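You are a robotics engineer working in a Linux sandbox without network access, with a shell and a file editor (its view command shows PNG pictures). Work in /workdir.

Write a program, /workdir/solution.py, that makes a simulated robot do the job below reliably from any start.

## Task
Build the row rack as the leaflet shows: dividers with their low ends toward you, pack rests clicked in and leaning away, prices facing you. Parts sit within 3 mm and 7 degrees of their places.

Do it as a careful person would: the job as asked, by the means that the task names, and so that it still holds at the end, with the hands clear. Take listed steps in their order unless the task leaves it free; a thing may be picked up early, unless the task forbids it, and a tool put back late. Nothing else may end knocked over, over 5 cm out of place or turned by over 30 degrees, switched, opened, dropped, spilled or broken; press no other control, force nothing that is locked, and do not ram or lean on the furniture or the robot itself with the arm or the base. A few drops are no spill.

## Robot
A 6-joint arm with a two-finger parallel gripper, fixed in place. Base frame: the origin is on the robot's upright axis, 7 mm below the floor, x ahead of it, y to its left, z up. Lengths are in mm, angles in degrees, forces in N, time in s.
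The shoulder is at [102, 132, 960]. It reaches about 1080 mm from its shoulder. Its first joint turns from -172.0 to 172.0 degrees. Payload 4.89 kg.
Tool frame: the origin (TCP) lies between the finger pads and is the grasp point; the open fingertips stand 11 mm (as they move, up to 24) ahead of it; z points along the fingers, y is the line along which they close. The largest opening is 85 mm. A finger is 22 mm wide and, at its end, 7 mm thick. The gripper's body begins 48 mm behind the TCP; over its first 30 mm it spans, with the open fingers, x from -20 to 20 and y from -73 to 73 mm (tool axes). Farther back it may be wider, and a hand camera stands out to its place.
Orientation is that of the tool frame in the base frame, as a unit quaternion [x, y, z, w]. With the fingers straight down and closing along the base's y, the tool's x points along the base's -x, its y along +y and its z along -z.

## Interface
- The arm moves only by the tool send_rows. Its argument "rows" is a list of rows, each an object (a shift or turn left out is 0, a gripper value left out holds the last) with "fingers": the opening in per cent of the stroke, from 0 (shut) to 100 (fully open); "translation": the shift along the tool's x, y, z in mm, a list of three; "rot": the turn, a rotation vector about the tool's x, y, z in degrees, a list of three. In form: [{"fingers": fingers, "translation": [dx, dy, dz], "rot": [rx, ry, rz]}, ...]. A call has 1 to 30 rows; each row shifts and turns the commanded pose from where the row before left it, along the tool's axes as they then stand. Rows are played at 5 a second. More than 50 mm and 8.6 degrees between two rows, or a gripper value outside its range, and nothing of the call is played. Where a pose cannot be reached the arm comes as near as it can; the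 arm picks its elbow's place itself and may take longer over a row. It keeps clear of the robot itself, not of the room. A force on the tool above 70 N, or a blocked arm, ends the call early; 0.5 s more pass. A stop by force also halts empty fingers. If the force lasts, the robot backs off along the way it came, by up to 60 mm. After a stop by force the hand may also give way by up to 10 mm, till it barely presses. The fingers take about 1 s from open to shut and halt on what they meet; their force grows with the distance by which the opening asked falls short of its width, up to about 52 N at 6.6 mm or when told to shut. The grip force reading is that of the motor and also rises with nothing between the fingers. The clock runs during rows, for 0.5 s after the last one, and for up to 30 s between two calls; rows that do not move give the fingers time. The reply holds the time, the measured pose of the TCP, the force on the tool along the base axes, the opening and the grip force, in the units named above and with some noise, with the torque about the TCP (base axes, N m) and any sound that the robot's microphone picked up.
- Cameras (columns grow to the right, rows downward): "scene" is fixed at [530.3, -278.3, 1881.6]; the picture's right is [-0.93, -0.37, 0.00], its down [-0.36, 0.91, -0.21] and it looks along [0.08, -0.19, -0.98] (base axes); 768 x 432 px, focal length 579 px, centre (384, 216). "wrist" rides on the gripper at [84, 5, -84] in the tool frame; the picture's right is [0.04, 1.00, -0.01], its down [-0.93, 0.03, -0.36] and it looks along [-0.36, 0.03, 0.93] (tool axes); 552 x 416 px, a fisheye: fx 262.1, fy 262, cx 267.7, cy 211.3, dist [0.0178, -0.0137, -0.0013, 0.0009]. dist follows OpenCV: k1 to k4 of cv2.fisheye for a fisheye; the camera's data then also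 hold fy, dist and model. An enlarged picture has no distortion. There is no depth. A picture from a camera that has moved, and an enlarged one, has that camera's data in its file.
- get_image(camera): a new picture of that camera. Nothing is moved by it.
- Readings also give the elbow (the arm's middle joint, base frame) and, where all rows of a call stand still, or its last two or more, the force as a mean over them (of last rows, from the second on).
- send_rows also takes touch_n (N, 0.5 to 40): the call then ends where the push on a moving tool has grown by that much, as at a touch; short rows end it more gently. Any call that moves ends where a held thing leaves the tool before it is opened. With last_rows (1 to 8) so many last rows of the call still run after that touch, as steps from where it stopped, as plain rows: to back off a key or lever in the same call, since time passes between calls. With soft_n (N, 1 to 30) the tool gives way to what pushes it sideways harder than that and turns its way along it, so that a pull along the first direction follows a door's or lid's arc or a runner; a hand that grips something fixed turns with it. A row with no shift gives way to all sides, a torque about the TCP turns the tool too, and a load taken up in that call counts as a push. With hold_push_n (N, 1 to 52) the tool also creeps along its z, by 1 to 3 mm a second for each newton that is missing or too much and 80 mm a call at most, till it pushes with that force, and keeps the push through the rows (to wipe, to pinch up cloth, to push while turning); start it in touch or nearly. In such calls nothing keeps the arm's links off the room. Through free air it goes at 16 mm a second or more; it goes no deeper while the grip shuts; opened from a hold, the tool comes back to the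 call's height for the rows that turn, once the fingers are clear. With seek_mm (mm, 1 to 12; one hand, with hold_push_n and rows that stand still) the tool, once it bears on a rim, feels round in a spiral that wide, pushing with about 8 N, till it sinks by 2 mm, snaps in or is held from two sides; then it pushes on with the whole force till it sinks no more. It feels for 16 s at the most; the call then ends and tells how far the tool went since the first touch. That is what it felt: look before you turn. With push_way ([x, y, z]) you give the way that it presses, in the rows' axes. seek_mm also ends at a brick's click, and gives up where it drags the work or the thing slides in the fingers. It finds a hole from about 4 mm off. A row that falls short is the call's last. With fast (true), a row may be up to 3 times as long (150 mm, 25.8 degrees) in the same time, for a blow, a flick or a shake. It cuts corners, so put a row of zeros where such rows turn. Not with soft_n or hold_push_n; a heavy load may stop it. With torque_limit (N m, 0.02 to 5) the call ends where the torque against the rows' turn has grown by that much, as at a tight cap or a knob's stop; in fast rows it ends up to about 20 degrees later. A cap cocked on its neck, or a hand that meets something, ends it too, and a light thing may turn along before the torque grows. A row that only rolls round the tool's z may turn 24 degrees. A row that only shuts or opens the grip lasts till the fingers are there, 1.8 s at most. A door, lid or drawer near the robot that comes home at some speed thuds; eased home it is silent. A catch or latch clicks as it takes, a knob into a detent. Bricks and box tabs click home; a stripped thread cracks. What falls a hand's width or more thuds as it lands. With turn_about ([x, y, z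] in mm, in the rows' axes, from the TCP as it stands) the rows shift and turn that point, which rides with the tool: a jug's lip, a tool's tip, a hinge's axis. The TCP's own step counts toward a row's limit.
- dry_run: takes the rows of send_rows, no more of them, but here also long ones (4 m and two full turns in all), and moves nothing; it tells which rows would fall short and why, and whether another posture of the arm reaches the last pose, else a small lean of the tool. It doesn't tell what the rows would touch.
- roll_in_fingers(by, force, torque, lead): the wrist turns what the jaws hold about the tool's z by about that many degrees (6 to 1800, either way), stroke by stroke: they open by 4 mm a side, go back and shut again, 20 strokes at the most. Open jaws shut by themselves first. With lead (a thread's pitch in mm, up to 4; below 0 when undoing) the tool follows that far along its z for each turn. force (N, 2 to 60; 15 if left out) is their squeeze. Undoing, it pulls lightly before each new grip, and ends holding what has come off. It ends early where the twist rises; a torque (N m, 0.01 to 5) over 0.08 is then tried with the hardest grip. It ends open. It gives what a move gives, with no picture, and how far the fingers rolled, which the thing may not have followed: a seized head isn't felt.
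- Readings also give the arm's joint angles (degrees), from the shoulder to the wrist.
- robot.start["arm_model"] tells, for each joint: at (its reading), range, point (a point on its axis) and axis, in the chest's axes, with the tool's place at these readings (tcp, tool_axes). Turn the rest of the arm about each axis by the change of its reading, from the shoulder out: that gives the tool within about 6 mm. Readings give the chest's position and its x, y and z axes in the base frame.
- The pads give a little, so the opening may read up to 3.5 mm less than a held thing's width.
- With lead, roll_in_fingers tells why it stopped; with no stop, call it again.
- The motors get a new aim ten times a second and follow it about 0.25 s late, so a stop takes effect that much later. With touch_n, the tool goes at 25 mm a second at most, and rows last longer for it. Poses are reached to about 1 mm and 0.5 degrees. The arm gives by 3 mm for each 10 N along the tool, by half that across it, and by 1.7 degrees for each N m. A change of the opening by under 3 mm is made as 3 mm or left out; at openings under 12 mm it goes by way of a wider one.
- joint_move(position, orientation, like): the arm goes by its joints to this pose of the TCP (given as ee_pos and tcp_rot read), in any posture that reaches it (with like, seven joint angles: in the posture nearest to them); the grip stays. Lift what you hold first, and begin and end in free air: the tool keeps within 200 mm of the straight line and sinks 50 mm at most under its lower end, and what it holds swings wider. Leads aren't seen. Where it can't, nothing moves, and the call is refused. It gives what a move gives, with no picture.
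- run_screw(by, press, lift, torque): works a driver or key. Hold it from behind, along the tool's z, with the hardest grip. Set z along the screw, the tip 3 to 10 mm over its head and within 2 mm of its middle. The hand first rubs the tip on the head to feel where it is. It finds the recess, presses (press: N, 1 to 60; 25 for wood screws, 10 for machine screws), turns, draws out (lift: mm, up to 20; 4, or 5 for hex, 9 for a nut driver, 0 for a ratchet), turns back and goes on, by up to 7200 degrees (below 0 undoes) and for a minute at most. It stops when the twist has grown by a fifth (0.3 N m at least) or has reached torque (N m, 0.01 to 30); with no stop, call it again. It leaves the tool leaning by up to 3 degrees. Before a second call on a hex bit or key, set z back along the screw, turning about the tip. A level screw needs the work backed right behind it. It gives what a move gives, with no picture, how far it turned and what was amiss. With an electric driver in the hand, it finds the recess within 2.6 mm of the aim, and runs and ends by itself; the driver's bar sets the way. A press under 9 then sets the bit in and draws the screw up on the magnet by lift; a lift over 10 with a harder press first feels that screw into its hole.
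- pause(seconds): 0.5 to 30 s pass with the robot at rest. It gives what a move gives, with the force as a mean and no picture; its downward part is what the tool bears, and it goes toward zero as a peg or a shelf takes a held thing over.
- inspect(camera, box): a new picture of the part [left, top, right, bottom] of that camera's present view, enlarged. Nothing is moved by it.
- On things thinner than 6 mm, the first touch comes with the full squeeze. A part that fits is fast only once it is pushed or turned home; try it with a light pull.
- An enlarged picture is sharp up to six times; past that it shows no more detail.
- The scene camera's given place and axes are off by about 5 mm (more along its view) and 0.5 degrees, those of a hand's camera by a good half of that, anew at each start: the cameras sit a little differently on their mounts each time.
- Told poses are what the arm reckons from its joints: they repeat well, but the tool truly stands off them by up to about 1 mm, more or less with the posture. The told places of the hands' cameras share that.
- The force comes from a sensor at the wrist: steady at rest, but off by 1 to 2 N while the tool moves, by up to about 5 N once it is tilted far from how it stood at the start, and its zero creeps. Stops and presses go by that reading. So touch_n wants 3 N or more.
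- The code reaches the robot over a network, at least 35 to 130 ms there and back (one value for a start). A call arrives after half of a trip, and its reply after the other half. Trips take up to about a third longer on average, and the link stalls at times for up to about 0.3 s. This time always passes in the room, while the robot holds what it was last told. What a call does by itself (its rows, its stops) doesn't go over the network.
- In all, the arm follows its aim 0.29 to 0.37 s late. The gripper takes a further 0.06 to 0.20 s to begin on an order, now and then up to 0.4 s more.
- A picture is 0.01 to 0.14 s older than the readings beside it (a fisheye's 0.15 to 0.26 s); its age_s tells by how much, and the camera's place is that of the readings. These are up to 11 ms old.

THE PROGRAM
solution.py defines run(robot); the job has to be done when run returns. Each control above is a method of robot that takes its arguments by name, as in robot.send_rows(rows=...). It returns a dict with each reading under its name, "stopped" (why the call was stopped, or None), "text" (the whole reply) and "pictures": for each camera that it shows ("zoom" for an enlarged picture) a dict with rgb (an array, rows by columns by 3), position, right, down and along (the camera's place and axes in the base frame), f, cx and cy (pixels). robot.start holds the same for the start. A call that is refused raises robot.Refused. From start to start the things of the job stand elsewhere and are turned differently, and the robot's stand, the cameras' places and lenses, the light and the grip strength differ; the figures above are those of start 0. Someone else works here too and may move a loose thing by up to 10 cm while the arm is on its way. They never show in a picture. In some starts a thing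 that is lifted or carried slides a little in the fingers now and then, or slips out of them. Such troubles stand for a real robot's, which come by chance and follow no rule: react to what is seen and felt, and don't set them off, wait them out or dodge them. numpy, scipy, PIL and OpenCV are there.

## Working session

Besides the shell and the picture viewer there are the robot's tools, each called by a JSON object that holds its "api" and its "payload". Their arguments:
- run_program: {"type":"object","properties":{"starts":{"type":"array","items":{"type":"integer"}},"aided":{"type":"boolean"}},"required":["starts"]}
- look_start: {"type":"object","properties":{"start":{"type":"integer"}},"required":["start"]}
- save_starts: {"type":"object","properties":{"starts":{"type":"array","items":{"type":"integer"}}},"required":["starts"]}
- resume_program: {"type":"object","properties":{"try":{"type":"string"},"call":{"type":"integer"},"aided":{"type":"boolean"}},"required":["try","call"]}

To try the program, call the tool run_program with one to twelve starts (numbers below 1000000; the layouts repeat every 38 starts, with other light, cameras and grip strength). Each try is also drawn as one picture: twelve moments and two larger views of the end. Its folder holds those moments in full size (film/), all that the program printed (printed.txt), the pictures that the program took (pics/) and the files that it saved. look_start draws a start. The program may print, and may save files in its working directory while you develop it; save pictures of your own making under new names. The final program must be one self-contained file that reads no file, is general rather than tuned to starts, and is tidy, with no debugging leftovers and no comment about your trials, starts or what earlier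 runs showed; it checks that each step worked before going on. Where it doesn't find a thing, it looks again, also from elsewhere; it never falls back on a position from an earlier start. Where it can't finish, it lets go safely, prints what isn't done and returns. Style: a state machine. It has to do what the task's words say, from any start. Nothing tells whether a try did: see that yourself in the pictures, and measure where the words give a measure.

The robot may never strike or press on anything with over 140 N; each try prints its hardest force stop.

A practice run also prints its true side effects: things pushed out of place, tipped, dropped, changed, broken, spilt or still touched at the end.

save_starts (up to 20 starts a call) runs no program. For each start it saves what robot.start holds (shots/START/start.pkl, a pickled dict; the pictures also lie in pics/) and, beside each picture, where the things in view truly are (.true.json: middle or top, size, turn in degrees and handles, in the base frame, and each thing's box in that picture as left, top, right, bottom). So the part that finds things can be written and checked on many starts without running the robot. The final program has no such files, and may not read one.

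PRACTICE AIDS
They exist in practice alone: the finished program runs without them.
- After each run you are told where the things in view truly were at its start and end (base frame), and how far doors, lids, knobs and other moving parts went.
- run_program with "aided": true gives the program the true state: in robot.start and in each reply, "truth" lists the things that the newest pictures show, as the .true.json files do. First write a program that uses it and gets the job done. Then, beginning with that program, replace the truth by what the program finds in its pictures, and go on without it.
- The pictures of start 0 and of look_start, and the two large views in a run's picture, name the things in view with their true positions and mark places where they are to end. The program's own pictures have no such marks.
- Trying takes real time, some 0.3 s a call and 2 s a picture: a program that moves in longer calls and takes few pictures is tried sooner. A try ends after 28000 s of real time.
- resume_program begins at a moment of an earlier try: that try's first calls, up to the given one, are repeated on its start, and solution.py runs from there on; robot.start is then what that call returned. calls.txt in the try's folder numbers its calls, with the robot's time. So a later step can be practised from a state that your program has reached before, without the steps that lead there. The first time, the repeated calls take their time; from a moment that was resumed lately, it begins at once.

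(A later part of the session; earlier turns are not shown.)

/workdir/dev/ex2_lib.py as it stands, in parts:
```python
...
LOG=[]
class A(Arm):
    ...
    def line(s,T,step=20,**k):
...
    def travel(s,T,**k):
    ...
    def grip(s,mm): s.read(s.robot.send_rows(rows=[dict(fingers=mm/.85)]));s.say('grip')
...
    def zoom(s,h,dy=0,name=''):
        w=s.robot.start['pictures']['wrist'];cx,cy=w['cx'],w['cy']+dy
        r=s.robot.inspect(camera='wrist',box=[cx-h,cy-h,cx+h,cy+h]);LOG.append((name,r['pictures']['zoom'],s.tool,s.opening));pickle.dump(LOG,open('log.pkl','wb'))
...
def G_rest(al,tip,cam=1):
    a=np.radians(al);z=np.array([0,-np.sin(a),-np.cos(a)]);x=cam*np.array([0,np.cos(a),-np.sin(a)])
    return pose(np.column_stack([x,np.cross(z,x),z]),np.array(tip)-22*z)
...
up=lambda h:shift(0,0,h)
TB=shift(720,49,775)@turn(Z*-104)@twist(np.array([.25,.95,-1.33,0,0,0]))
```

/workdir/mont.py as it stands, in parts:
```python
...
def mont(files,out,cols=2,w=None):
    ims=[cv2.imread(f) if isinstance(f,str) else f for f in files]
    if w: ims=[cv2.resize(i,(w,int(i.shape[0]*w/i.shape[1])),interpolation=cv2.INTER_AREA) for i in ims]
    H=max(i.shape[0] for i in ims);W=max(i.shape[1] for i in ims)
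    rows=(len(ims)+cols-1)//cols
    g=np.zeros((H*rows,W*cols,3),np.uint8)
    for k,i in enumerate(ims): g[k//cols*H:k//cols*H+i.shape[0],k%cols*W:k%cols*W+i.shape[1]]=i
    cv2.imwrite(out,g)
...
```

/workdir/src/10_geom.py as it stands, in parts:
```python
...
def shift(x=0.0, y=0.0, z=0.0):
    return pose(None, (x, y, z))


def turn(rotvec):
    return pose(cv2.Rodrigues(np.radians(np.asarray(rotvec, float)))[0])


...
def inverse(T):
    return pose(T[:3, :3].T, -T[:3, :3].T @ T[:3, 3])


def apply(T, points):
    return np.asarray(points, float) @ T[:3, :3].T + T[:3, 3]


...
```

```bash
cd /workdir && cat src/20_arm.py && cat dev/ex2_lib.py && cat dev/shapefit.py && cat dev/layouts.py && cat mont.py
```

```text
# --------------------------------------------------------------------------- the arm

STROKE = 85.0                 # largest opening of the fingers
ROW_MM, ROW_DEG = 42.0, 7.5   # longest step of one row


class Trouble(Exception):
    """A step did not work out."""


class Kinematics:
    """Closed-form kinematics of the six-joint arm, elbow up, with its lengths taken from the arm model."""

    def __init__(self, start):
        model = start["arm_model"]
        points = np.delete(np.array(model["point"], float), 2, axis=0) + start["chest position"]
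        axes = unit(np.delete(np.array(model["axis"], float), 2, axis=0))
        tcp = np.array(model["tcp"]) + start["chest position"]
        across = axes[1]
        self.origin = points[0]
        self.upper, self.fore = (np.linalg.norm(np.cross(points[i + 1] - points[i], across)) for i in (1, 2))
        self.side = (points[4] - self.origin) @ across
        self.link = abs((tcp - points[4]) @ axes[4])
        self.tool = (tcp - points[4]) @ axes[5]
        self.low, self.high = np.delete(np.array(model["range"], float), 2, axis=0).T + [[2.5], [-2.5]]
        self.low[[2, 4]], self.high[4] = (14.0, 18.0), 162.0   # clear of the stretched elbow and wrist

    def _frame(self, q):
        q1, q2, q3, q4 = np.radians(q[:4])
        out, across = np.array([np.cos(q1), np.sin(q1), 0]), np.array([-np.sin(q1), np.cos(q1), 0])
        pitch = q2 + q3 - q4
        elbow = self.origin + self.upper * (out * np.sin(q2) + Z * np.cos(q2))
        wrist = elbow + self.fore * (out * np.sin(q2 + q3) + Z * np.cos(q2 + q3))
        return elbow, wrist, across, out * np.cos(pitch) - Z * np.sin(pitch)

    def forward(self, q):
        _, wrist, across, link = self._frame(q)
        q5, q6 = np.radians(q[4:])
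        z = across * np.cos(q5) - np.cross(link, across) * np.sin(q5)
        x = -link * np.cos(q6) - np.cross(z, link) * np.sin(q6)
        return pose(np.column_stack([x, np.cross(z, x), z]),
                    wrist + self.side * across + self.link * link + self.tool * z)

    def solve(self, T):
        """The joint angles for a tool pose, or None if it is out of reach."""
        x, z = T[:3, 0], T[:3, 2]
        centre = T[:3, 3] - self.tool * z - self.origin
        radius = np.hypot(centre[0], centre[1])
        if radius < 1.5 * self.side:
            return None
        q1 = np.arctan2(centre[1], centre[0]) - np.arcsin(self.side / radius)
        out, across = np.array([np.cos(q1), np.sin(q1), 0]), np.array([-np.sin(q1), np.cos(q1), 0])
        pitch = np.arctan2(-z @ out, -z[2])
        link = out * np.cos(pitch) - Z * np.sin(pitch)
        far, up = (centre - self.link * link) @ out, (centre - self.link * link)[2]
        bend = (far ** 2 + up ** 2 - self.upper ** 2 - self.fore ** 2) / (2 * self.upper * self.fore)
        if abs(bend) >= 1:
            return None
        q3 = np.arccos(bend)
        q2 = np.arctan2(far, up) - np.arctan2(self.fore * np.sin(q3), self.upper + self.fore * bend)
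        q6 = np.arctan2(-T[:3, 1] @ -link, -x @ link)
        q = np.degrees([q1, q2, q3, q2 + q3 - pitch, np.arccos(np.clip(z @ across, -1, 1)), q6])
        return q if np.all((q >= self.low) & (q <= self.high)) else None

    def spheres(self, q):
        """Centres and radii of spheres that wrap the forearm and the wrist."""
        elbow, wrist, across, link = self._frame(q)
        centres = [elbow + t * (wrist - elbow) for t in np.linspace(0, 1, 6)]
        centres += [wrist + 0.5 * self.side * across]
        centres += [wrist + self.side * across + t * self.link * link for t in (0, 0.5, 1)]
        return np.array(centres), np.array([75, 55, 55, 55, 55, 62, 52, 62, 52, 62], float)


class Arm:
    """Sends the tool along poses and keeps the newest readings."""

    def __init__(self, robot):
        self.robot = robot
        self.kinematics = Kinematics(robot.start)
        self.read(robot.start)
        self.aim = self.tool

    def read(self, reply):
        self.tool = pose(Rotation.from_quat(reply["tcp_rot"]).as_matrix(), reply["ee_pos"])
        self.joints = np.delete(np.array(reply["joint angles"], float), 2)
        self.force = np.array(reply.get("mean force", reply["force"]), float)
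        self.opening = reply["opening"]
        self.stopped = reply["stopped"]
        self.reply = reply
        return reply

import pickle
np.set_printoptions(suppress=True)
LOG=[]
class A(Arm):
    def follow(s,poses,f=None,rest=0,tag='',**k):
        rows=[];c=s.aim
        for T in poses:
            D=inverse(c)@T;rows.append(dict(translation=D[:3,3].tolist(),rot=rotvec_of(D).tolist()));c=T
            if f is not None: rows[-1]['fingers']=f/.85
        rows+=[dict(translation=[0,0,0])]*rest
        for i in range(0,len(rows),30): s.read(s.robot.send_rows(rows=rows[i:i+30],**k))
        s.aim=s.tool if s.stopped else c
        if tag or s.stopped or 'out of reach' in s.reply['text']: s.say(tag,c)
    def say(s,tag,c=None):
        r=s.reply;e=''
        if c is not None: e='err %s %s'%((s.tool-c)[:3,3].round(1),rotvec_of(inverse(c)@s.tool).round(1))
        ex={k:v for k,v in r.items() if k not in('stopped','text','t','ee_pos','tcp_rot','force','mean force','wrist_torque','opening','gripper_force','joint angles','elbow','chest position','chest axes','truth','pictures') and 'joints allow' not in k and 'stopped in' not in k}
        print(tag,'p',apply(inverse(TB),s.tool[:3,3]).round(1),e,'F',(s.force@TB[:3,:3]).round(1),'M',(np.array(r['wrist_torque'])@TB[:3,:3]).round(2),'op',s.opening,r['gripper_force'],(s.stopped or '')[:200 if 'changed by' not in (s.stopped or '') else 16],ex or '')
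    def line(s,T,step=20,**k):
        d,a=gap(s.aim,T);n=int(max(1,np.ceil(d/step),np.ceil(a/7)));s.follow([blend(s.aim,T,(i+1)/n) for i in range(n)],**k)
    def travel(s,T,**k):
        K=s.kinematics;q0=K.solve(s.aim);q1=K.solve(T)
        n=2
        while True:
            P=[K.forward(q0+(q1-q0)*i/n) for i in range(n+1)]
            g=np.array([gap(a,b) for a,b in zip(P,P[1:])]).max(0)
            if g[0]<42 and g[1]<7.5:break
            n+=1
        s.follow(P[1:],rest=2,**k)
    def grip(s,mm): s.read(s.robot.send_rows(rows=[dict(fingers=mm/.85)]));s.say('grip')
    def rows(s,rows,tag='',**k): s.read(s.robot.send_rows(rows=rows,**k));s.say(tag);s.aim=s.tool
    def zoom(s,h,dy=0,name=''):
        w=s.robot.start['pictures']['wrist'];cx,cy=w['cx'],w['cy']+dy
        r=s.robot.inspect(camera='wrist',box=[cx-h,cy-h,cx+h,cy+h]);LOG.append((name,r['pictures']['zoom'],s.tool,s.opening));pickle.dump(LOG,open('log.pkl','wb'))
    def szoom(s,P,h,name='',what=None):
        c=s.robot.start['pictures']['scene'];d=P-c['position'];z=d@c['along']
        x=d@c['right']/z*c['f']+c['cx'];y=d@c['down']/z*c['f']+c['cy'];h=h/z*c['f']
        r=s.robot.inspect(camera='scene',box=[max(0,x-h*16/9),max(0,y-h),min(768,x+h*16/9),min(432,y+h)])
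        LOG.append((name,r['pictures']['zoom'],s.tool,s.opening));pickle.dump(LOG,open('log.pkl','wb'))
        for o in r.get('truth',[]):
            if o['name']==what and np.linalg.norm(o['centre']-P)<60: print('  truth',apply(inverse(TB),o['centre']).round(1),o['yaw']+104,o['tilt'],o['foot_top_z'])
def G_rest(al,tip,cam=1):
    a=np.radians(al);z=np.array([0,-np.sin(a),-np.cos(a)]);x=cam*np.array([0,np.cos(a),-np.sin(a)])
    return pose(np.column_stack([x,np.cross(z,x),z]),np.array(tip)-22*z)
def G_top(x,p): return pose(np.column_stack([x,np.cross(-Z,x),-Z]),p)
up=lambda h:shift(0,0,h)
TB=shift(720,49,775)@turn(Z*-104)@twist(np.array([.25,.95,-1.33,0,0,0]))
import pickle,sys,os; sys.path.insert(0,"/workdir")
exec(open('/workdir/src/10_geom.py').read())
from scipy.optimize import least_squares
class V:
    def __init__(s,p):
        s.rgb=p['rgb'];s.f,s.cx,s.cy=p['f'],p['cx']-.5,p['cy']-.5
        R=Rotation.from_matrix(np.array([p['right'],p['down'],p['along']]).T).as_matrix()
        s.T0=pose(R,p['position']);s.wrist=s.rgb.shape[1]!=768
        s.img=np.sqrt(s.rgb.astype('f4')+4)
    def proj(s,P,corr):
        c=apply(inverse(s.T0@twist(corr)),P);return c[:,:2]/c[:,2:]*s.f+[s.cx,s.cy],c[:,2]
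def match(v,uv,n,reach):
    step=max(1,reach/12)
    img=cv2.GaussianBlur(v.img,(0,0),max(.8,step*.8))
    o=np.arange(-int(reach/step)-2,int(reach/step)+3)*step
    t=n[:,::-1]*[1,-1];prof=0
    for a in (-3,0,3):
        q=(uv[:,None]+n[:,None]*o[None,:,None]+t[:,None]*a).astype('f4')
        prof=prof+cv2.remap(img,q[...,0],q[...,1],cv2.INTER_LINEAR,borderMode=cv2.BORDER_REPLICATE)/3
    g=np.linalg.norm(prof[:,2:]-prof[:,:-2],axis=2);o=o[2:-2]
    l,c,r=g[:,:-2],g[:,1:-1],g[:,2:]
    sc=((c>=l)&(c>=r))*np.sqrt(c)*np.exp(-(o/reach)**2)
    i=sc.argmax(1);k=np.arange(len(i));l,c,r=l[k,i],c[k,i],r[k,i]
    return o[i]+step*.5*(l-r)/np.minimum(l-2*c+r,-1e-6),c*(sc.max(1)>0)
def fit(views,build,x0,sig,reaches,corr_of,spacing=3,mask=None):
    """build(x)->(solids,rims,T)"""
    x=np.array(x0,float);sig=np.array(sig,float)
    for reach in reaches:
        so,ri,T=build(x);sh=Shape(so,ri,spacing)
        V0=np.vstack(list(so)+list(ri))
        # barycentric weights of samples in the vertices
        W=np.zeros((len(sh.points),len(V0)))
        grp=np.concatenate([[g]*len(s) for g,s in enumerate(list(so)+list(ri))])
        for i,(p,t) in enumerate(zip(sh.points,sh.tangents)):
            d=V0-p;al=d@t;on=np.linalg.norm(d-al[:,None]*t,axis=1)<1e-5
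            for g in np.unique(grp[on]):
                A=np.where(on&(al<0)&(grp==g))[0];B=np.where(on&(al>0)&(grp==g))[0]
                if len(A) and len(B):break
            a=A[al[A].argmax()];b=B[al[B].argmin()];w=-al[a]/(al[b]-al[a]);W[i,a]=1-w;W[i,b]=w
        obs=[]
        for j,v in enumerate(views):
            c=corr_of(x,j);eye=apply(inverse(T),(v.T0@twist(c))[:3,3]);m=sh.visible(eye)
            uv,z=v.proj(apply(T,sh.points),c);u2,_=v.proj(apply(T,sh.points+sh.tangents),c)
            m&=(uv>6).all(1)&(uv[:,0]<v.rgb.shape[1]-6)&(uv[:,1]<v.rgb.shape[0]-6)&(z>0)
            if mask: m&=mask(sh.points,apply(T,sh.points))
            if m.sum()==0: continue
            n=unit(u2-uv)[m][:,::-1]*[1,-1];uv=uv[m]
            d,g=match(v,uv,n,max(2.5,reach*v.f/z[m].mean()))
            ok=g>.15
            obs.append((j,W[m][ok],uv[ok]+n[ok]*d[ok,None],n[ok]))
        def res(x):
            so,ri,T=build(x);Vv=apply(T,np.vstack(list(so)+list(ri)))
            return np.concatenate([((views[j].proj(w@Vv,corr_of(x,j))[0]-q)*n).sum(1) for j,w,q,n in obs])
        for it in range(4):
            r=res(x);J=np.array([(res(x+np.eye(len(x))[i]*1e-3)-r)/1e-3 for i in range(len(x))]).T
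            w=1/(1+(r/max(.7,reach))**2)**2*.3
            H=J.T@(J*w[:,None])+np.diag(1/sig**2)
            x=x-np.linalg.solve(H,J.T@(w*r)+(x-x0)/sig**2)
    r=res(x);print('n',len(r),'med',np.median(abs(r)).round(2),'inl',(abs(r)<1).mean().round(2))
    return x,np.sqrt(np.diag(np.linalg.inv(H)))
def draw(v,sh,T,c,gain=1):
    im=np.ascontiguousarray((255*(v.rgb[:,:,::-1]/255)**gain).astype('u1'))
    m=sh.visible(apply(inverse(T),(v.T0@twist(c))[:3,3]));uv,z=v.proj(apply(T,sh.points[m]),c)
    for p in uv[z>0]:
        if abs(p).max()<2000: cv2.circle(im,tuple((p*16).round().astype(int)),12,(0,0,255),-1,cv2.LINE_AA,4)
    return im
exec(open('/workdir/src/10_geom.py').read())
import json,pickle
def layout(s):
    t=json.load(open(f'/workdir/shots/{s%38}/pics/000_scene.true.json'))['things']
    D=[o for o in t if o['name']=='row divider']
    P=np.array([o['centre'] for o in D]);a=P[P[:,1].argmax()];b=P[P[:,1].argmin()];k=np.linalg.norm(b-a)/514
    c=P.mean(0) if s%38!=24 else (a+b)/2
    c[2]=(sum(D[0]['foot_top_z'])+D[0]['centre'][2])/3-20.6*k
    return shift(*c)@turn(Z*heading(b-a))@shift(0,62*k,0),k,t
import sys,cv2,numpy as np
def mont(files,out,cols=2,w=None):
    ims=[cv2.imread(f) if isinstance(f,str) else f for f in files]
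    if w: ims=[cv2.resize(i,(w,int(i.shape[0]*w/i.shape[1])),interpolation=cv2.INTER_AREA) for i in ims]
    H=max(i.shape[0] for i in ims);W=max(i.shape[1] for i in ims)
    rows=(len(ims)+cols-1)//cols
    g=np.zeros((H*rows,W*cols,3),np.uint8)
    for k,i in enumerate(ims): g[k//cols*H:k//cols*H+i.shape[0],k%cols*W:k%cols*W+i.shape[1]]=i
    cv2.imwrite(out,g)
if __name__=='__main__':
    mont(sys.argv[4:],sys.argv[1],int(sys.argv[2]),int(sys.argv[3]))
```

View /workdir/start0/pics/000_scene.png

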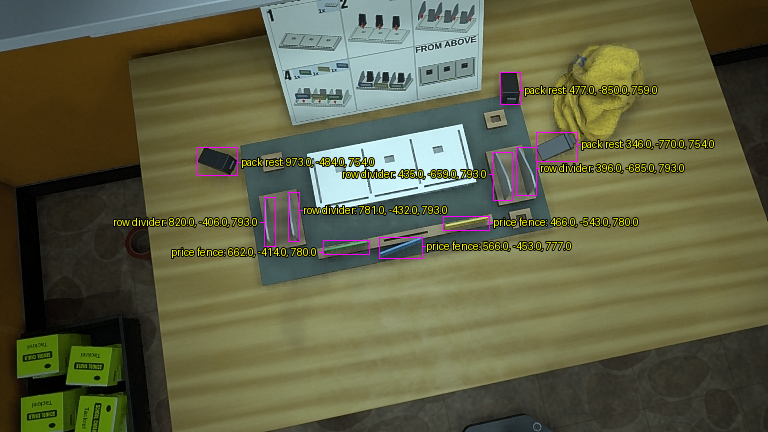

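View /workdir/start0/pics/000_wrist.png

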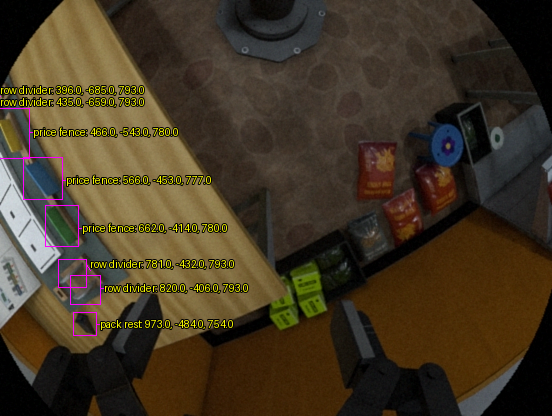

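```bash
cd /workdir && ls dev runs && sed -n '/^def run/,$p' solution.py && python -c "
import json
t=json.load(open('shots/4/pics/000_scene.true.json'))
print(t.keys())
for o in t['things']: print(o)
" && cat runs/011_start4/printed.txt | head -70
```

```text
dev:
cal4.pkl
ex2_lib.py
ex_base.py
fit1.py
fit2.py
fit3.py
layouts.py
ortho.py
shapefit.py

runs:
002_start1
004_start0
006_start4
007_start4
008_start4
009_start4
010_start4
011_start4
def run(robot):
    a=A(robot);K=a.kinematics
    TR=shift(514,-234,756)@turn(Z*-95)@turn(X*110)@shift(0.6,0,-29)
    ST=TB@shift(-100,-290,-7.6)@turn(Z*-90)@turn(X*110)
    # box contact
    T=ST@G_rest(35,(0,6.5,36));a.travel(up(150)@T,f=34);a.line(up(45)@T);a.line(up(-5)@T,step=2,touch_n=4,tag='box touch 75');a.line(up(100)@T)
    T=ST@G_rest(55,(0,6.5,36));a.travel(up(60)@T);a.line(up(15)@T);a.line(up(-10)@T,step=1.5,touch_n=4,tag='tip touch 55');a.line(up(100)@T)
    T=ST@G_rest(110,(0,6.5,36));a.travel(up(60)@T);a.line(up(5)@T);a.line(up(-20)@T,step=1.5,touch_n=4,tag='tip touch 0');a.line(up(100)@T)
    G=G_rest(110,(0,-5,28));T=TR@G
    a.travel(up(100)@T,f=50);a.line(up(30)@T);a.line(T,step=5,touch_n=6,tag='approach');a.grip(0)
    a.line(up(100)@T);a.travel(up(100)@ST@G);a.line(up(20)@ST@G);a.line(up(-2)@ST@G,step=2,touch_n=4,tag='lay');a.grip(50);a.line(up(100)@ST@G)
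    G=G_rest(48,(0,6.5,34));T=ST@G
    a.travel(up(60)@T@shift(0,0,-50),f=50);a.szoom(ST[:3,3],50,'laid','pack rest');a.line(T@shift(0,0,-30),rest=2)
    a.line(T,step=5,touch_n=6,tag='approach');a.grip(0)
    a.line(up(120)@T,rest=2,tag='lift');a.zoom(100,20,'held')
    H=TB@shift(233.2,-157.2,-1.36)@turn(Z*180)
    a.travel(up(120)@H@G);a.zoom(100,20,'held');a.szoom(a.tool[:3,3],50,'held','pack rest')
    a.line(up(25)@H@G,rest=3);a.zoom(100,20,'over')
    a.line(up(-2)@H@G,step=1.5,touch_n=6,tag='into holder');a.rows([{'translation':[0,0,0]}]*3,'still');a.zoom(100,20,'in')
    a.grip(50);a.line(up(120)@a.aim,tag='up')
    for yaw in (0,70,-60,-110):
        a.travel(H@shift(0,0,30)@turn(Z*(180+yaw))@turn(X*15)@G_top(-Y,(0,-20,110)));a.zoom(60,0,'stand')
    G=G_rest(0,(0,3,32),-1)
    a.travel(up(90)@H@G);a.szoom(H[:3,3]+30*Z,50,'stand','pack rest');a.line(up(45)@H@G,rest=2);a.zoom(70,20,'top');a.line(H@G,step=5,touch_n=6);a.grip(0);a.zoom(90,40,'held')
    a.line(up(15)@H@G,step=3,tag='out');a.line(up(120)@H@G)
    S=TB@shift(0,18.5,0)
    a.travel(up(120)@S@G@turn(X*50));a.szoom(apply(a.tool,[0,0,25]),50,'show','pack rest')
    a.travel(up(120)@S@G);a.line(up(28)@S@G,rest=3);a.zoom(90,40,'over')
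    a.line(up(-2)@S@G,step=1.5,touch_n=6,tag='into socket');a.rows([{'translation':[0,0,0]}]*3,'still')
    for i in range(12):
        a.rows([{'translation':[0,0,2]}],'push')
        if a.force[2]>50:break
    a.rows([{'translation':[0,0,0]}]*3,'still');a.zoom(90,40,'in')
    for i in range(12):
        a.rows([{'translation':[0,0,-3]}],'pull')
        if a.force[2]<-4:break
    a.grip(50);a.line(up(100)@a.aim)
    for yaw in (0,80,-80):
        a.travel(S@shift(0,0,30)@turn(Z*yaw)@turn(X*25)@G_top(-Y,(0,-20,110)));a.zoom(60,0,'done')
dict_keys(['time_s', 'things'])
{'name': 'row divider', 'centre': [722.0, 314.0, 796.0], 'size': [95.0, 4.0, 71.0], 'yaw': 166.0, 'tilt': 0, 'foot_top_z': [760.0, 831.0], 'box': [335, 116, 376, 140]}
{'name': 'row divider', 'centre': [711.0, 268.0, 796.0], 'size': [95.0, 4.0, 71.0], 'yaw': 166.0, 'tilt': 0, 'foot_top_z': [760.0, 831.0], 'box': [346, 132, 386, 157]}
{'name': 'row divider', 'centre': [609.0, -139.0, 796.0], 'size': [95.0, 4.0, 71.0], 'yaw': 166.0, 'tilt': 0, 'foot_top_z': [760.0, 831.0], 'box': [448, 297, 492, 325]}
{'name': 'row divider', 'centre': [598.0, -185.0, 796.0], 'size': [95.0, 4.0, 71.0], 'yaw': 166.0, 'tilt': 0, 'foot_top_z': [760.0, 831.0], 'box': [462, 319, 507, 347]}
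{'name': 'price fence', 'centre': [581.0, 84.0, 782.0], 'size': [88.0, 4.0, 44.0], 'yaw': 76.0, 'tilt': 0, 'foot_top_z': [760.0, 804.0], 'box': [370, 220, 392, 261]}
{'name': 'price fence', 'centre': [552.0, -32.0, 782.0], 'size': [88.0, 4.0, 44.0], 'yaw': 76.0, 'tilt': 0, 'foot_top_z': [760.0, 804.0], 'box': [399, 269, 423, 312]}
{'name': 'price fence', 'centre': [610.0, 199.0, 782.0], 'size': [88.0, 4.0, 44.0], 'yaw': 76.0, 'tilt': 0, 'foot_top_z': [760.0, 804.0], 'box': [343, 174, 365, 213]}
{'name': 'pack rest', 'centre': [815.0, 351.0, 761.0], 'size': [34.0, 30.0, 78.0], 'yaw': -156.0, 'tilt': 117, 'foot_top_z': [729.0, 792.0], 'box': [357, 89, 392, 109]}
{'name': 'pack rest', 'centre': [675.0, -209.0, 764.0], 'size': [34.0, 30.0, 78.0], 'yaw': 158.0, 'tilt': 110, 'foot_top_z': [737.0, 792.0], 'box': [502, 293, 535, 335]}
{'name': 'pack rest', 'centre': [514.0, -234.0, 756.0], 'size': [34.0, 30.0, 78.0], 'yaw': -95.0, 'tilt': 110, 'foot_top_z': [728.0, 783.0], 'box': [448, 367, 489, 404]}
{'name': 'yellow t-shirt', 'centre': [689.0, -409.0, 786.0], 'corners': [[688.0, -310.0, 756.0], [601.0, -314.0, 756.0], [680.0, -522.0, 759.0], [772.0, -501.0, 755.0]], 'top_z': 885.0, 'own_corners': [[610.0, -379.0, 750.0], [703.0, -384.0, 750.0], [681.0, -511.0, 750.0], [651.0, -322.0, 750.0]], 'lies_open': 0.17, 'neck': [758.0, -497.0, 756.0], 'box': [533, 343, 673, 432]}
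box touch 75 p [-157.8 -289.6    3.8] err [ 0.5  0.4 16.9] [-0.1 -0.4 -0.1] F [-1.2  0.3  1.7] M [-0.03  0.01 -0.08] op 33.7 0.0 stopped in row 1 
tip touch 55 p [-154.5 -290.3   -2.9] err [-0.1  0.5  8.3] [0.3 0.6 0.1] F [-1.1 -0.3  1.5] M [-0.02 -0.08  0.02] op 33.7 0.0 stopped in row 1 
tip touch 0 p [-136.3 -289.9   -1.6] err [ 0.1  0.2 10.2] [-0.  -0.2  0.1] F [0.2 0.4 0.8] M [-0.03  0.05 -0.01] op 33.7 0.3 stopped in row 1 
approach p [ 323.6 -129.7    4.3] err [0.1 0.7 4.4] [ 0.3 -0.   0. ] F [0.5 0.3 1.6] M [0.01 0.09 0.01] op 49.6 0.4 stopped in row 6 
grip p [ 323.7 -129.8    5.5]  F [-0.8 -0.2  2.8] M [0.05 0.14 0.02] op 34.4 41.9  
lay p [-124.2 -290.2    5.9] err [-0.3 -0.3  7.8] [-0.   0.4  0.2] F [ 0.5 -0.4  1. ] M [0.01 0.11 0.01] op 34.4 41.3 stopped in row 8 
grip p [-124.2 -290.2    5.9]  F [ 0.4 -0.1  0.6] M [0.   0.03 0.01] op 50.0 0.0  
  truth [-125.8 -290.9  -17.7] 270.0 110 [728.0, 783.0]
approach p [-153.5 -290.4   -2.8] err [-0.4 -0.   0. ] [ 0.5 -0.1 -0.4] F [-1.1 -0.1  0.8] M [-0.04 -0.06 -0.02] op 50.0 0.1  
grip p [-153.5 -290.3   -2.7]  F [-1.3  0.1  0.8] M [-0.06 -0.12 -0.06] op 34.4 40.5  
lift p [-153.1 -290.4  116.9] err [-0.5 -0.4 -0.3] [ 0.5 -0.2 -0.3] F [-0.7 -0.3  0.3] M [-0.06 -0.15 -0.05] op 34.4 40.0  
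  truth [ 232.5 -153.2  146.3] 180.0 4 [880.0, 960.0]
into holder p [ 233.  -179.4   55.4] err [ 0.7  0.1 10.1] [-0.2 -0.2 -0.2] F [-0.9 -0.2  2.4] M [-0.26 -0.12 -0.11] op 34.4 40.1 stopped in row 1 
still p [ 233.  -179.4   55.4]  F [-0.9 -0.4  2.2] M [-0.27 -0.1  -0.13] op 34.4 39.9  
grip p [ 233.2 -178.9   55.6]  F [-1.  -0.5  1.8] M [-0.19 -0.1  -0.12] op 50.0 0.0  
up p [ 233.2 -178.2  175.2] err [ 1.1 -0.5 -0.2] [-0.   0.3  0.1] F [-0.7 -0.1  1. ] M [-0.15 -0.09 -0.13] op 50.0 0.1  
grip p [ 233.  -159.2   52.6]  F [0.8 0.3 0.3] M [-0.05  0.11  0.02] op 0.0 33.0  
out p [ 232.8 -159.4   67.4] err [ 0.9  0.2 -0.2] [ 0.1 -0.1 -0.2] F [ 0.   0.  -0.2] M [-0.01 -0.    0.01] op 0.0 33.4  
into socket p [-0.2 22.6 51.3] err [ 1.1 -0.  -0.7] [-0.1  0.2 -0.1] F [0.1 0.1 0.3] M [-0.02  0.01  0.02] op 0.0 34.1  
still p [-0.2 22.6 51.4]  F [-0.   0.3  0.3] M [-0.05 -0.    0.02] op 0.0 34.0  
push p [-0.3 22.4 49.5]  F [-0.1  0.4  0.6] M [-0.05 -0.03  0.02] op 0.0 33.7  
push p [-0.6 22.5 47.3]  F [-0.   0.1  0.9] M [-0.03 -0.01  0.02] op 0.0 33.6  
push p [-0.1 22.6 45.7]  F [-0.4 -0.2  0.8] M [ 0.01 -0.07  0.01] op 0.0 32.8  
push p [-0.4 22.4 43.4]  F [ 0.  -0.2  0.5] M [ 0.01 -0.02  0.02] op 0.0 33.9  
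push p [-0.4 22.4 41.5]  F [ 0.1 -0.1  0.5] M [-0.01  0.02  0.02] op 0.0 34.5  
push p [-0.5 22.4 39.6]  F [0.2 0.4 0.2] M [-0.07  0.04  0.  ] op 0.0 34.0  
push p [-0.3 22.3 37.4]  F [0.2 0.4 0.2] M [-0.06  0.04  0.02] op 0.0 33.6  
push p [-0.4 22.3 35.8]  F [0.5 0.  0.3] M [-0.02  0.07  0.04] op 0.0 33.6  
push p [-0.2 22.5 33.7]  F [0.2 0.4 0.4] M [-0.01  0.05  0.04] op 0.0 33.6  
push p [-0.3 22.5 31.7]  F [0.1 0.1 0.4] M [-0.02  0.03  0.03] op 0.0 33.9  
push p [-0.3 22.3 29.7]  F [-0.   0.1  0.4] M [0.   0.02 0.01] op 0.0 33.3  
push p [-0.2 22.5 27.8]  F [ 0.4 -0.   0.1] M [0.   0.06 0.02] op 0.0 33.2  
still p [-0.2 22.5 27.9]  F [0.5 0.2 0.3] M [0.   0.06 0.02] op 0.0 33.4  
pull p [-0.3 22.2 30.7]  F [ 0.1  0.5 -0.2] M [-0.06  0.02  0.01] op 0.0 33.8  
pull p [-0.3 22.3 33.7]  F [ 0.2  0.3 -0.1] M [-0.05  0.03 -0.02] op 0.0 33.3  
pull p [-0.3 22.4 36.7]  F [ 0.2  0.6 -0.2] M [-0.09  0.04  0.  ] op 0.0 33.6  
pull p [-0.3 22.4 39.8]  F [ 0.4  0.6 -0.2] M [-0.12  0.05  0.  ] op 0.0 33.9  
pull p [-0.5 22.3 43.2]  F [-0.   0.1 -0.3] M [-0.04 -0.02  0.  ] op 0.0 33.2  
pull p [-0.4 22.5 45.8]  F [ 0.1  0.1 -0.5] M [-0.01  0.02 -0.01] op 0.0 34.1  
pull p [-0.2 22.4 48.7]  F [ 0.5  0.  -0.6] M [-0.03  0.08  0.  ] op 0.0 33.5  
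pull p [-0.3 22.2 51.9]  F [ 0.5  0.3 -0.4] M [-0.04  0.05 -0.01] op 0.0 33.5  
pull p [-0.6 22.6 55. ]  F [ 0.4  0.1 -0.6] M [-0.    0.05  0.  ] op 0.0 33.5  
pull p [-0.2 22.4 57.3]  F [ 0.1 -0.1 -0.3] M [0.   0.03 0.02] op 0.0 33.7  
pull p [-0.3 22.3 60.6]  F [ 0.2  0.1 -0.5] M [-0.04  0.03 -0.01] op 0.0 33.7  
pull p [-0.3 22.3 63.3]  F [ 0.3  0.5 -0.5] M [-0.08  0.02  0.  ] op 0.0 33.2  
grip p [-0.3 22.4 63.4]  F [ 0.2  0.3 -0.4] M [-0.06  0.    0.01] op 50.0 0.1  
```

```bash
cd /workdir && cat > dev/ex3.py <<'EOF'

def true_rest(a,P,name='held'):
    c=a.robot.start['pictures']['scene'];d=P-c['position'];z=d@c['along']
    x=d@c['right']/z*c['f']+c['cx'];y=d@c['down']/z*c['f']+c['cy'];h=65/z*c['f']
    r=a.robot.inspect(camera='scene',box=[max(0,x-h*16/9),max(0,y-h),min(768,x+h*16/9),min(432,y+h)])
    LOG.append((name,r['pictures']['zoom'],a.tool,a.opening))
    T=r['truth']+a.robot.get_image(camera='wrist')['truth']
    o=min([o for o in T if o['name']=='pack rest'],key=lambda o:np.linalg.norm(o['centre']-P))
    print('  truth',apply(inverse(TB),o['centre']).round(1),o['yaw']+104,o['tilt'],o['foot_top_z'])
    return o
def run(robot):
    a=A(robot);K=a.kinematics
    TR=shift(514,-234,756)@turn(Z*-95)@turn(X*110)@shift(0.6,0,-29)
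    ST=TB@shift(-100,-290,-7.6)@turn(Z*-90)@turn(X*110)
    G=G_rest(110,(0,-3,28));T=TR@G
    a.travel(up(100)@T,f=50);a.line(up(30)@T);a.line(T,step=5,touch_n=6,tag='approach');a.line(up(3)@a.aim);a.grip(0)
    a.line(up(100)@T);a.travel(up(100)@ST@G);a.line(up(20)@ST@G);a.line(up(-2)@ST@G,step=2,touch_n=4,tag='lay');a.grip(50);a.line(up(100)@ST@G)
    G=G_rest(46,(0,6.5,34));T=ST@G
    a.travel(up(60)@T@shift(0,0,-50),f=50);true_rest(a,ST[:3,3],'laid');a.line(T@shift(0,0,-30),rest=2)
    a.line(T,step=5,touch_n=6,tag='approach');a.grip(0)
    a.line(up(120)@T,rest=2,tag='lift');a.zoom(100,20,'held')
    H=TB@shift(233.2,-157.2,-1.36)@turn(Z*180)
    a.travel(up(120)@H@turn(X*10)@G);a.zoom(100,20,'held');o=true_rest(a,a.tool[:3,3])
    G=inverse(shift(*o['centre'])@turn(Z*76)@turn(X*o['tilt'])@shift(0,0,-29))@a.tool
    a.travel(up(120)@H@G);true_rest(a,a.tool[:3,3])
    a.line(up(25)@H@G,rest=3);a.zoom(100,20,'over')
    a.line(up(-4)@H@G,step=1.5,touch_n=6,tag='into holder');a.rows([{'translation':[0,0,0]}]*3,'still');a.zoom(100,20,'in');true_rest(a,a.tool[:3,3])
    a.grip(50);a.line(up(120)@a.aim,tag='up');true_rest(a,H[:3,3]+30*Z,'stand')
    G=G_rest(0,(0,3,32),-1)
    a.travel(up(120)@H@G);a.zoom(70,20,'stand');a.line(up(45)@H@G,rest=2);a.zoom(70,20,'top');a.line(H@G,step=5,touch_n=6);a.grip(0);a.zoom(90,40,'held')
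    a.line(up(15)@H@G,step=3,tag='out');a.line(up(120)@H@G)
    S=TB@shift(0,18.5,0)
    a.travel(up(120)@S@turn(X*10)@G);o=true_rest(a,a.tool[:3,3])
    G=inverse(shift(*o['centre'])@turn(Z*-104)@turn(X*o['tilt'])@shift(0,0,-29))@a.tool
    a.travel(up(120)@S@G);a.line(up(28)@S@G,rest=3);a.zoom(90,40,'over')
    a.line(up(-2)@S@G,step=1.5,touch_n=6,tag='into socket');a.rows([{'translation':[0,0,0]}]*3,'still');true_rest(a,a.tool[:3,3])
    for i in range(12):
        a.rows([{'translation':[0,0,2]}],'push')
        if 'click' in a.reply['text']: print(a.reply['text'])
        if a.force[2]>50:break
    a.rows([{'translation':[0,0,0]}]*3,'still');a.zoom(90,40,'in');true_rest(a,a.tool[:3,3])
    for i in range(12):
        a.rows([{'translation':[0,0,-3]}],'pull')
        if a.force[2]<-4:break
    a.grip(50);a.line(up(100)@a.aim,rest=2);a.zoom(60,0,'done');true_rest(a,S[:3,3]+30*Z,'done')
EOF
cat src/10_geom.py src/20_arm.py dev/ex2_lib.py dev/ex3.py > solution.py
```

```text
(no output)
```

{"api": "run_program", "payload": {"starts": [4], "aided": true}}

```text
start 4: the program crashed; ended at 84 s after 50 calls; force stops 0; side effects: none; picture: runs/012_start4/film.png
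truly, at the start (base frame, mm): row divider middle [722.0, 314.0, 796.0], turned 166.0 degrees; row divider middle [711.0, 268.0, 796.0], turned 166.0 degrees; row divider middle [609.0, -139.0, 796.0], turned 166.0 degrees; row divider middle [598.0, -185.0, 796.0], turned 166.0 degrees; price fence middle [581.0, 84.0, 782.0], turned 76.0 degrees; price fence middle [552.0, -32.0, 782.0], turned 76.0 degrees; price fence middle [610.0, 199.0, 782.0], turned 76.0 degrees; pack rest middle [815.0, 351.0, 761.0], turned -156.0 degrees; pack rest middle [675.0, -209.0, 764.0], turned 158.0 degrees; pack rest middle [514.0, -234.0, 756.0], turned -95.0 degrees; yellow t-shirt middle [689.0, -409.0, 786.0], its own corners (two of the hem, then the upper outer ends) [[610.0, -379.0, 750.0], [703.0, -384.0, 750.0], [681.0, -511.0, 750.0], [651.0, -322.0, 750.0]], the middle of its top edge [758.0, -497.0, 756.0], 17% lying open
truly, at the end (base frame, mm): row divider middle [722.0, 314.0, 796.0], turned 166.0 degrees; row divider middle [711.0, 268.0, 796.0], turned 166.0 degrees; row divider middle [609.0, -139.0, 796.0], turned 166.0 degrees; row divider middle [598.0, -185.0, 796.0], turned 166.0 degrees; price fence middle [581.0, 84.0, 782.0], turned 76.0 degrees; price fence middle [552.0, -32.0, 782.0], turned 76.0 degrees; price fence middle [610.0, 199.0, 782.0], turned 76.0 degrees; pack rest middle [815.0, 351.0, 761.0], turned -156.0 degrees; pack rest middle [675.0, -209.0, 764.0], turned 158.0 degrees; pack rest middle [566.0, -152.0, 779.0], turned 81.0 degrees; row rack base middle [720.0, 49.0, 766.0], turned -104.0 degrees; row rack parts board middle [688.0, 57.0, 761.0], turned -104.0 degrees; row rack leaflet middle [948.0, -10.0, 883.0], turned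 -105.0 degrees
approach p [ 324.4 -130.     4.5] err [ 0.3 -0.   2.7] [-0.1  0.   0. ] F [0.5 0.3 0.8] M [-0.02  0.07  0.  ] op 50.3 0.1 stopped in row 6 
grip p [ 324.3 -130.4    7.9]  F [-0.3  0.2  0.3] M [-0.07 -0.06  0.02] op 34.4 42.0  
lay p [-125.3 -290.5    7.9] err [-0.5  0.2  7.9] [ 0.1 -0.1 -0.1] F [0.2 0.3 1.1] M [-0.05  0.05  0.01] op 34.4 41.1 stopped in row 1 
grip p [-125.3 -290.5    7.9]  F [0.3 0.4 0.6] M [-0.04  0.07  0.02] op 50.0 0.0  
  truth [-127.8 -291.4  -17.7] 270.0 110 [728.0, 783.0]
approach p [-154.1 -290.6   -3.6] err [-0.5  0.2 -0.1] [0.  0.1 0. ] F [-1.5  0.1  0.8] M [-0.08 -0.11 -0.05] op 50.0 0.0  
grip p [-154.1 -290.5   -3.5]  F [-1.7  0.1  1.1] M [-0.05 -0.12 -0.03] op 34.4 41.2  
lift p [-154.1 -290.6  116.5] err [-0.5  0.2  0. ] [0.  0.1 0. ] F [-1.1 -0.2  0.7] M [-0.04 -0.11 -0.06] op 34.4 42.1  
  truth [ 231.8 -150.3  146.3] 180.0 6 [879.0, 960.0]
  truth [ 232.5 -157.3  147.3] 180.0 1 [882.0, 960.0]
into holder p [ 233.6 -181.9   57.9] err [-0.9  0.6 11.3] [ 0.  -0.3 -0.1] F [-0.8  0.1  2.5] M [-0.21 -0.12 -0.11] op 34.0 41.2 stopped in row 1 
still p [ 233.6 -181.9   57.9]  F [-0.8 -0.1  2.1] M [-0.21 -0.11 -0.1 ] op 34.0 41.7  
  truth [ 232.7 -158.3   35.3] 180.0 1 [769.0, 848.0]
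grip p [ 233.6 -181.9   57.9]  F [-0.8 -0.2  1.9] M [-0.23 -0.12 -0.13] op 50.0 0.0  
up p [ 233.5 -181.4  178.3] err [ 0.5 -0.1  0.4] [0. 0. 0.] F [-0.4 -0.3  1.3] M [-0.17 -0.08 -0.07] op 50.0 0.0  
  truth [ 232.  -101.7    5.3] 185.0 107 [752.0, 805.0]
grip p [ 233.  -158.9   52.7]  F [ 0.6 -0.2  0.6] M [0.04 0.08 0.03] op 0.0 29.8  
out p [ 232.9 -159.7   67.5] err [ 0.6  0.2 -0.1] [-0.3 -0.3  0.1] F [ 0.1  0.2 -0.3] M [-0.03  0.02 -0.01] op 0.0 30.3  
  truth [ 232.  -101.7    5.3] 185.0 107 [752.0, 805.0]
Traceback (most recent call last):
  File "solution.py", line 321, in run
    a.travel(up(120)@S@G);a.line(up(28)@S@G,rest=3);a.zoom(90,40,'over')
    ~~~~~~~~^^^^^^^^^^^^^
  File "solution.py", line 264, in travel
    P=[K.forward(q0+(q1-q0)*i/n) for i in range(n+1)]
                     ~~^~~
TypeError: unsupported operand type(s) for -: 'NoneType' and 'float'
```

```bash
cd /workdir && python -c "
import pickle,cv2,numpy as np
from mont import mont
L=pickle.load(open('runs/012_start4/log.pkl','rb'))
print([(i,l[0],l[1]['rgb'].shape) for i,l in enumerate(L)])
g=lambda a:(255*(a[:,:,::-1]/255)**.6).astype('u1')
mont([g(L[i][1]['rgb']) for i in (4,5,6,7)],'/tmp/a.png',2)
"
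```

```text
[(0, 'laid', (432, 768, 3)), (1, 'held', (552, 552, 3)), (2, 'held', (552, 552, 3)), (3, 'held', (432, 768, 3)), (4, 'held', (432, 768, 3)), (5, 'over', (552, 552, 3)), (6, 'in', (552, 552, 3)), (7, 'held', (432, 768, 3)), (8, 'stand', (432, 768, 3)), (9, 'stand', (552, 552, 3)), (10, 'top', (552, 552, 3)), (11, 'held', (552, 552, 3))]
```

View /tmp/a.png

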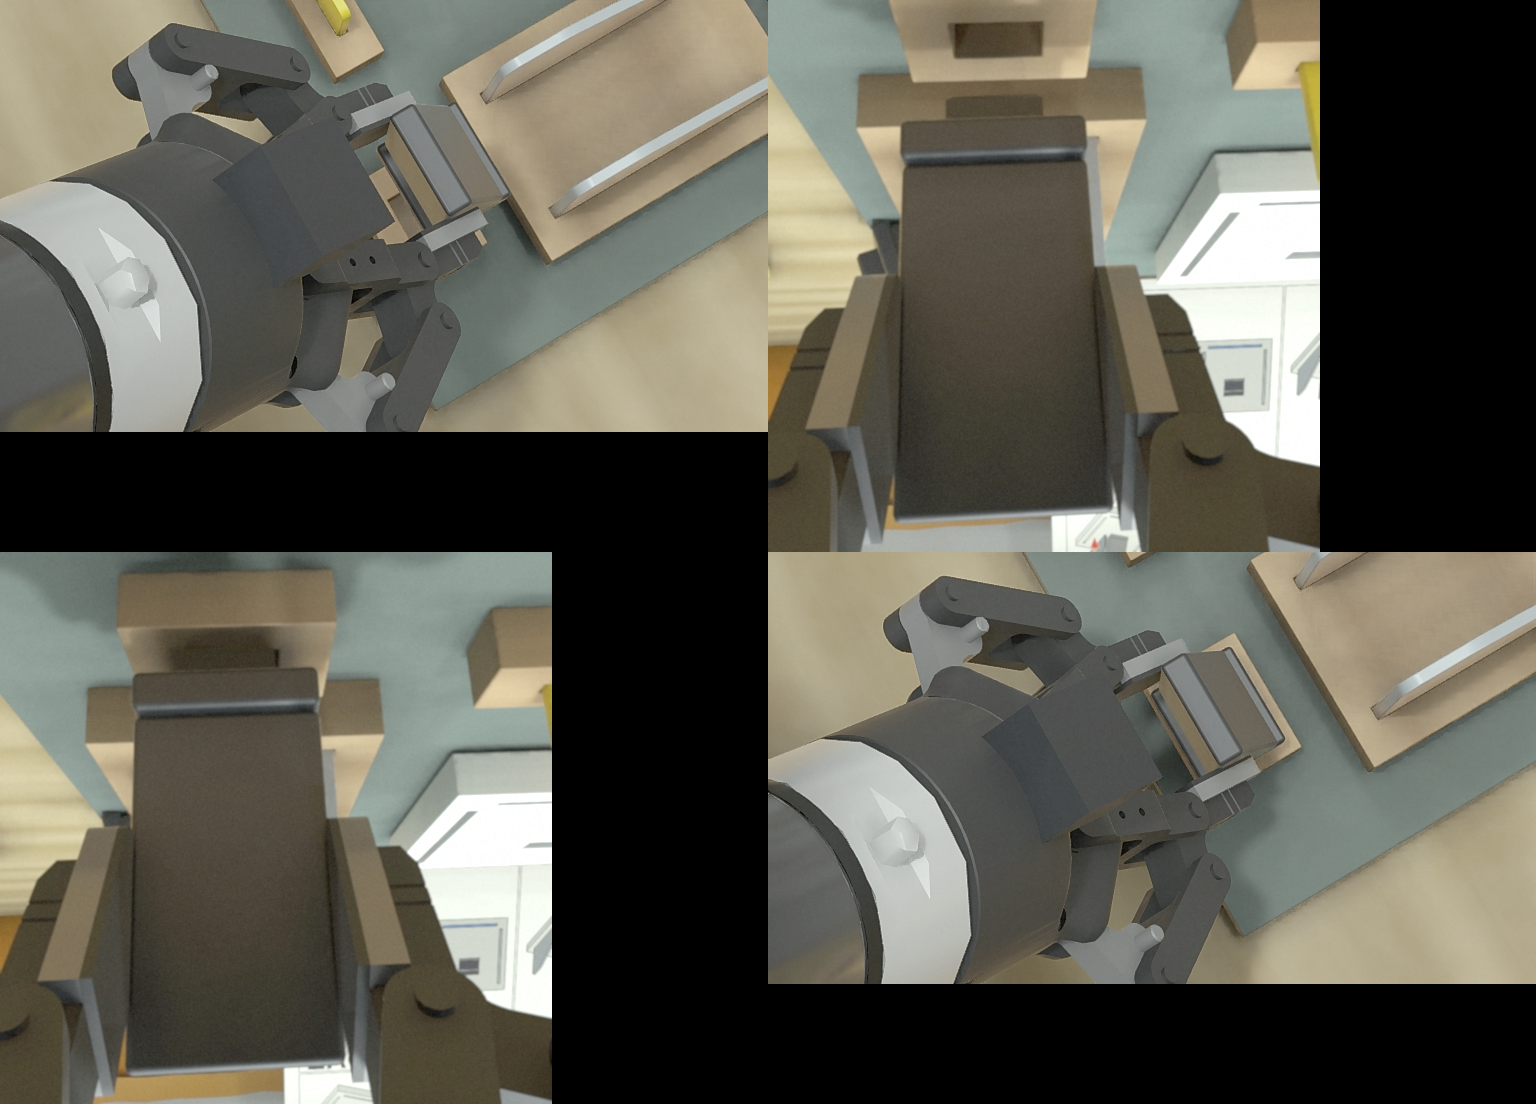

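```bash
cd /workdir && cut -c1-150 runs/012_start4/calls.txt | sed -n 20,40p; sed -n '/^def true_rest/,/^def run/p' dev/ex3.py | head -n -1 > dev/ex3_lib.py; cat > dev/ex4.py <<'EOF'
def run(robot):
    robot.start.setdefault('pictures',{})
    robot.start['pictures'].update(robot.get_image(camera='scene')['pictures']);robot.start['pictures'].update(robot.get_image(camera='wrist')['pictures'])
    print(robot.start.keys())
    a=A(robot);K=a.kinematics
    H=TB@shift(233.2,-157.2,-1.36)@turn(Z*180)
    for i in range(8):
        a.line(up(-1.5)@a.aim,tag='push')
        if a.force[2]>25:break
    a.zoom(100,20,'in');true_rest(a,a.tool[:3,3])
    a.line(up(14)@a.aim,step=3,tag='out');true_rest(a,a.tool[:3,3])
    T0=a.aim
    for dx,dy in ((0,1.5),(0,3),(0,-1.5),(1.5,1.5),(-1.5,1.5)):
        T=shift(*(TB[:3,:3]@[dx,dy,0]))@T0
        a.line(up(25)@T);a.line(up(3)@T,step=25);a.line(up(-16)@T,step=1.5,touch_n=10,tag=f'try {dx} {dy}')
        a.line(up(3)@T,step=3)
    true_rest(a,a.tool[:3,3])
    T=shift(*(TB[:3,:3]@[1,-2,0]))@T0
    a.line(up(25)@T);a.line(up(3)@T,step=25);a.line(up(-16)@T,step=1.5,touch_n=4,tag=f'off')
    a.rows([{'translation':[0,0,0]}]*5,'seek',hold_push_n=10,seek_mm=5,push_way=list(-a.tool[2,:3]));print(a.reply['text']);true_rest(a,a.tool[:3,3]);a.zoom(100,20,'in')
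EOF
cat src/10_geom.py src/20_arm.py dev/ex2_lib.py dev/ex3_lib.py dev/ex4.py > solution.py
```

```text
20 42.3 s inspect
21 47.7 s send_rows
22 47.8 s inspect
23 47.9 s inspect
24 48.0 s get_image
25 49.6 s send_rows
26 49.7 s inspect
27 49.8 s get_image
28 52.2 s send_rows
29 52.3 s inspect
30 56.0 s send_rows
31 57.4 s send_rows
32 57.5 s inspect
33 57.5 s inspect
34 57.6 s get_image
35 59.0 s send_rows
36 61.0 s send_rows
37 61.1 s inspect
38 61.1 s get_image
39 67.6 s send_rows
40 67.7 s inspect
```

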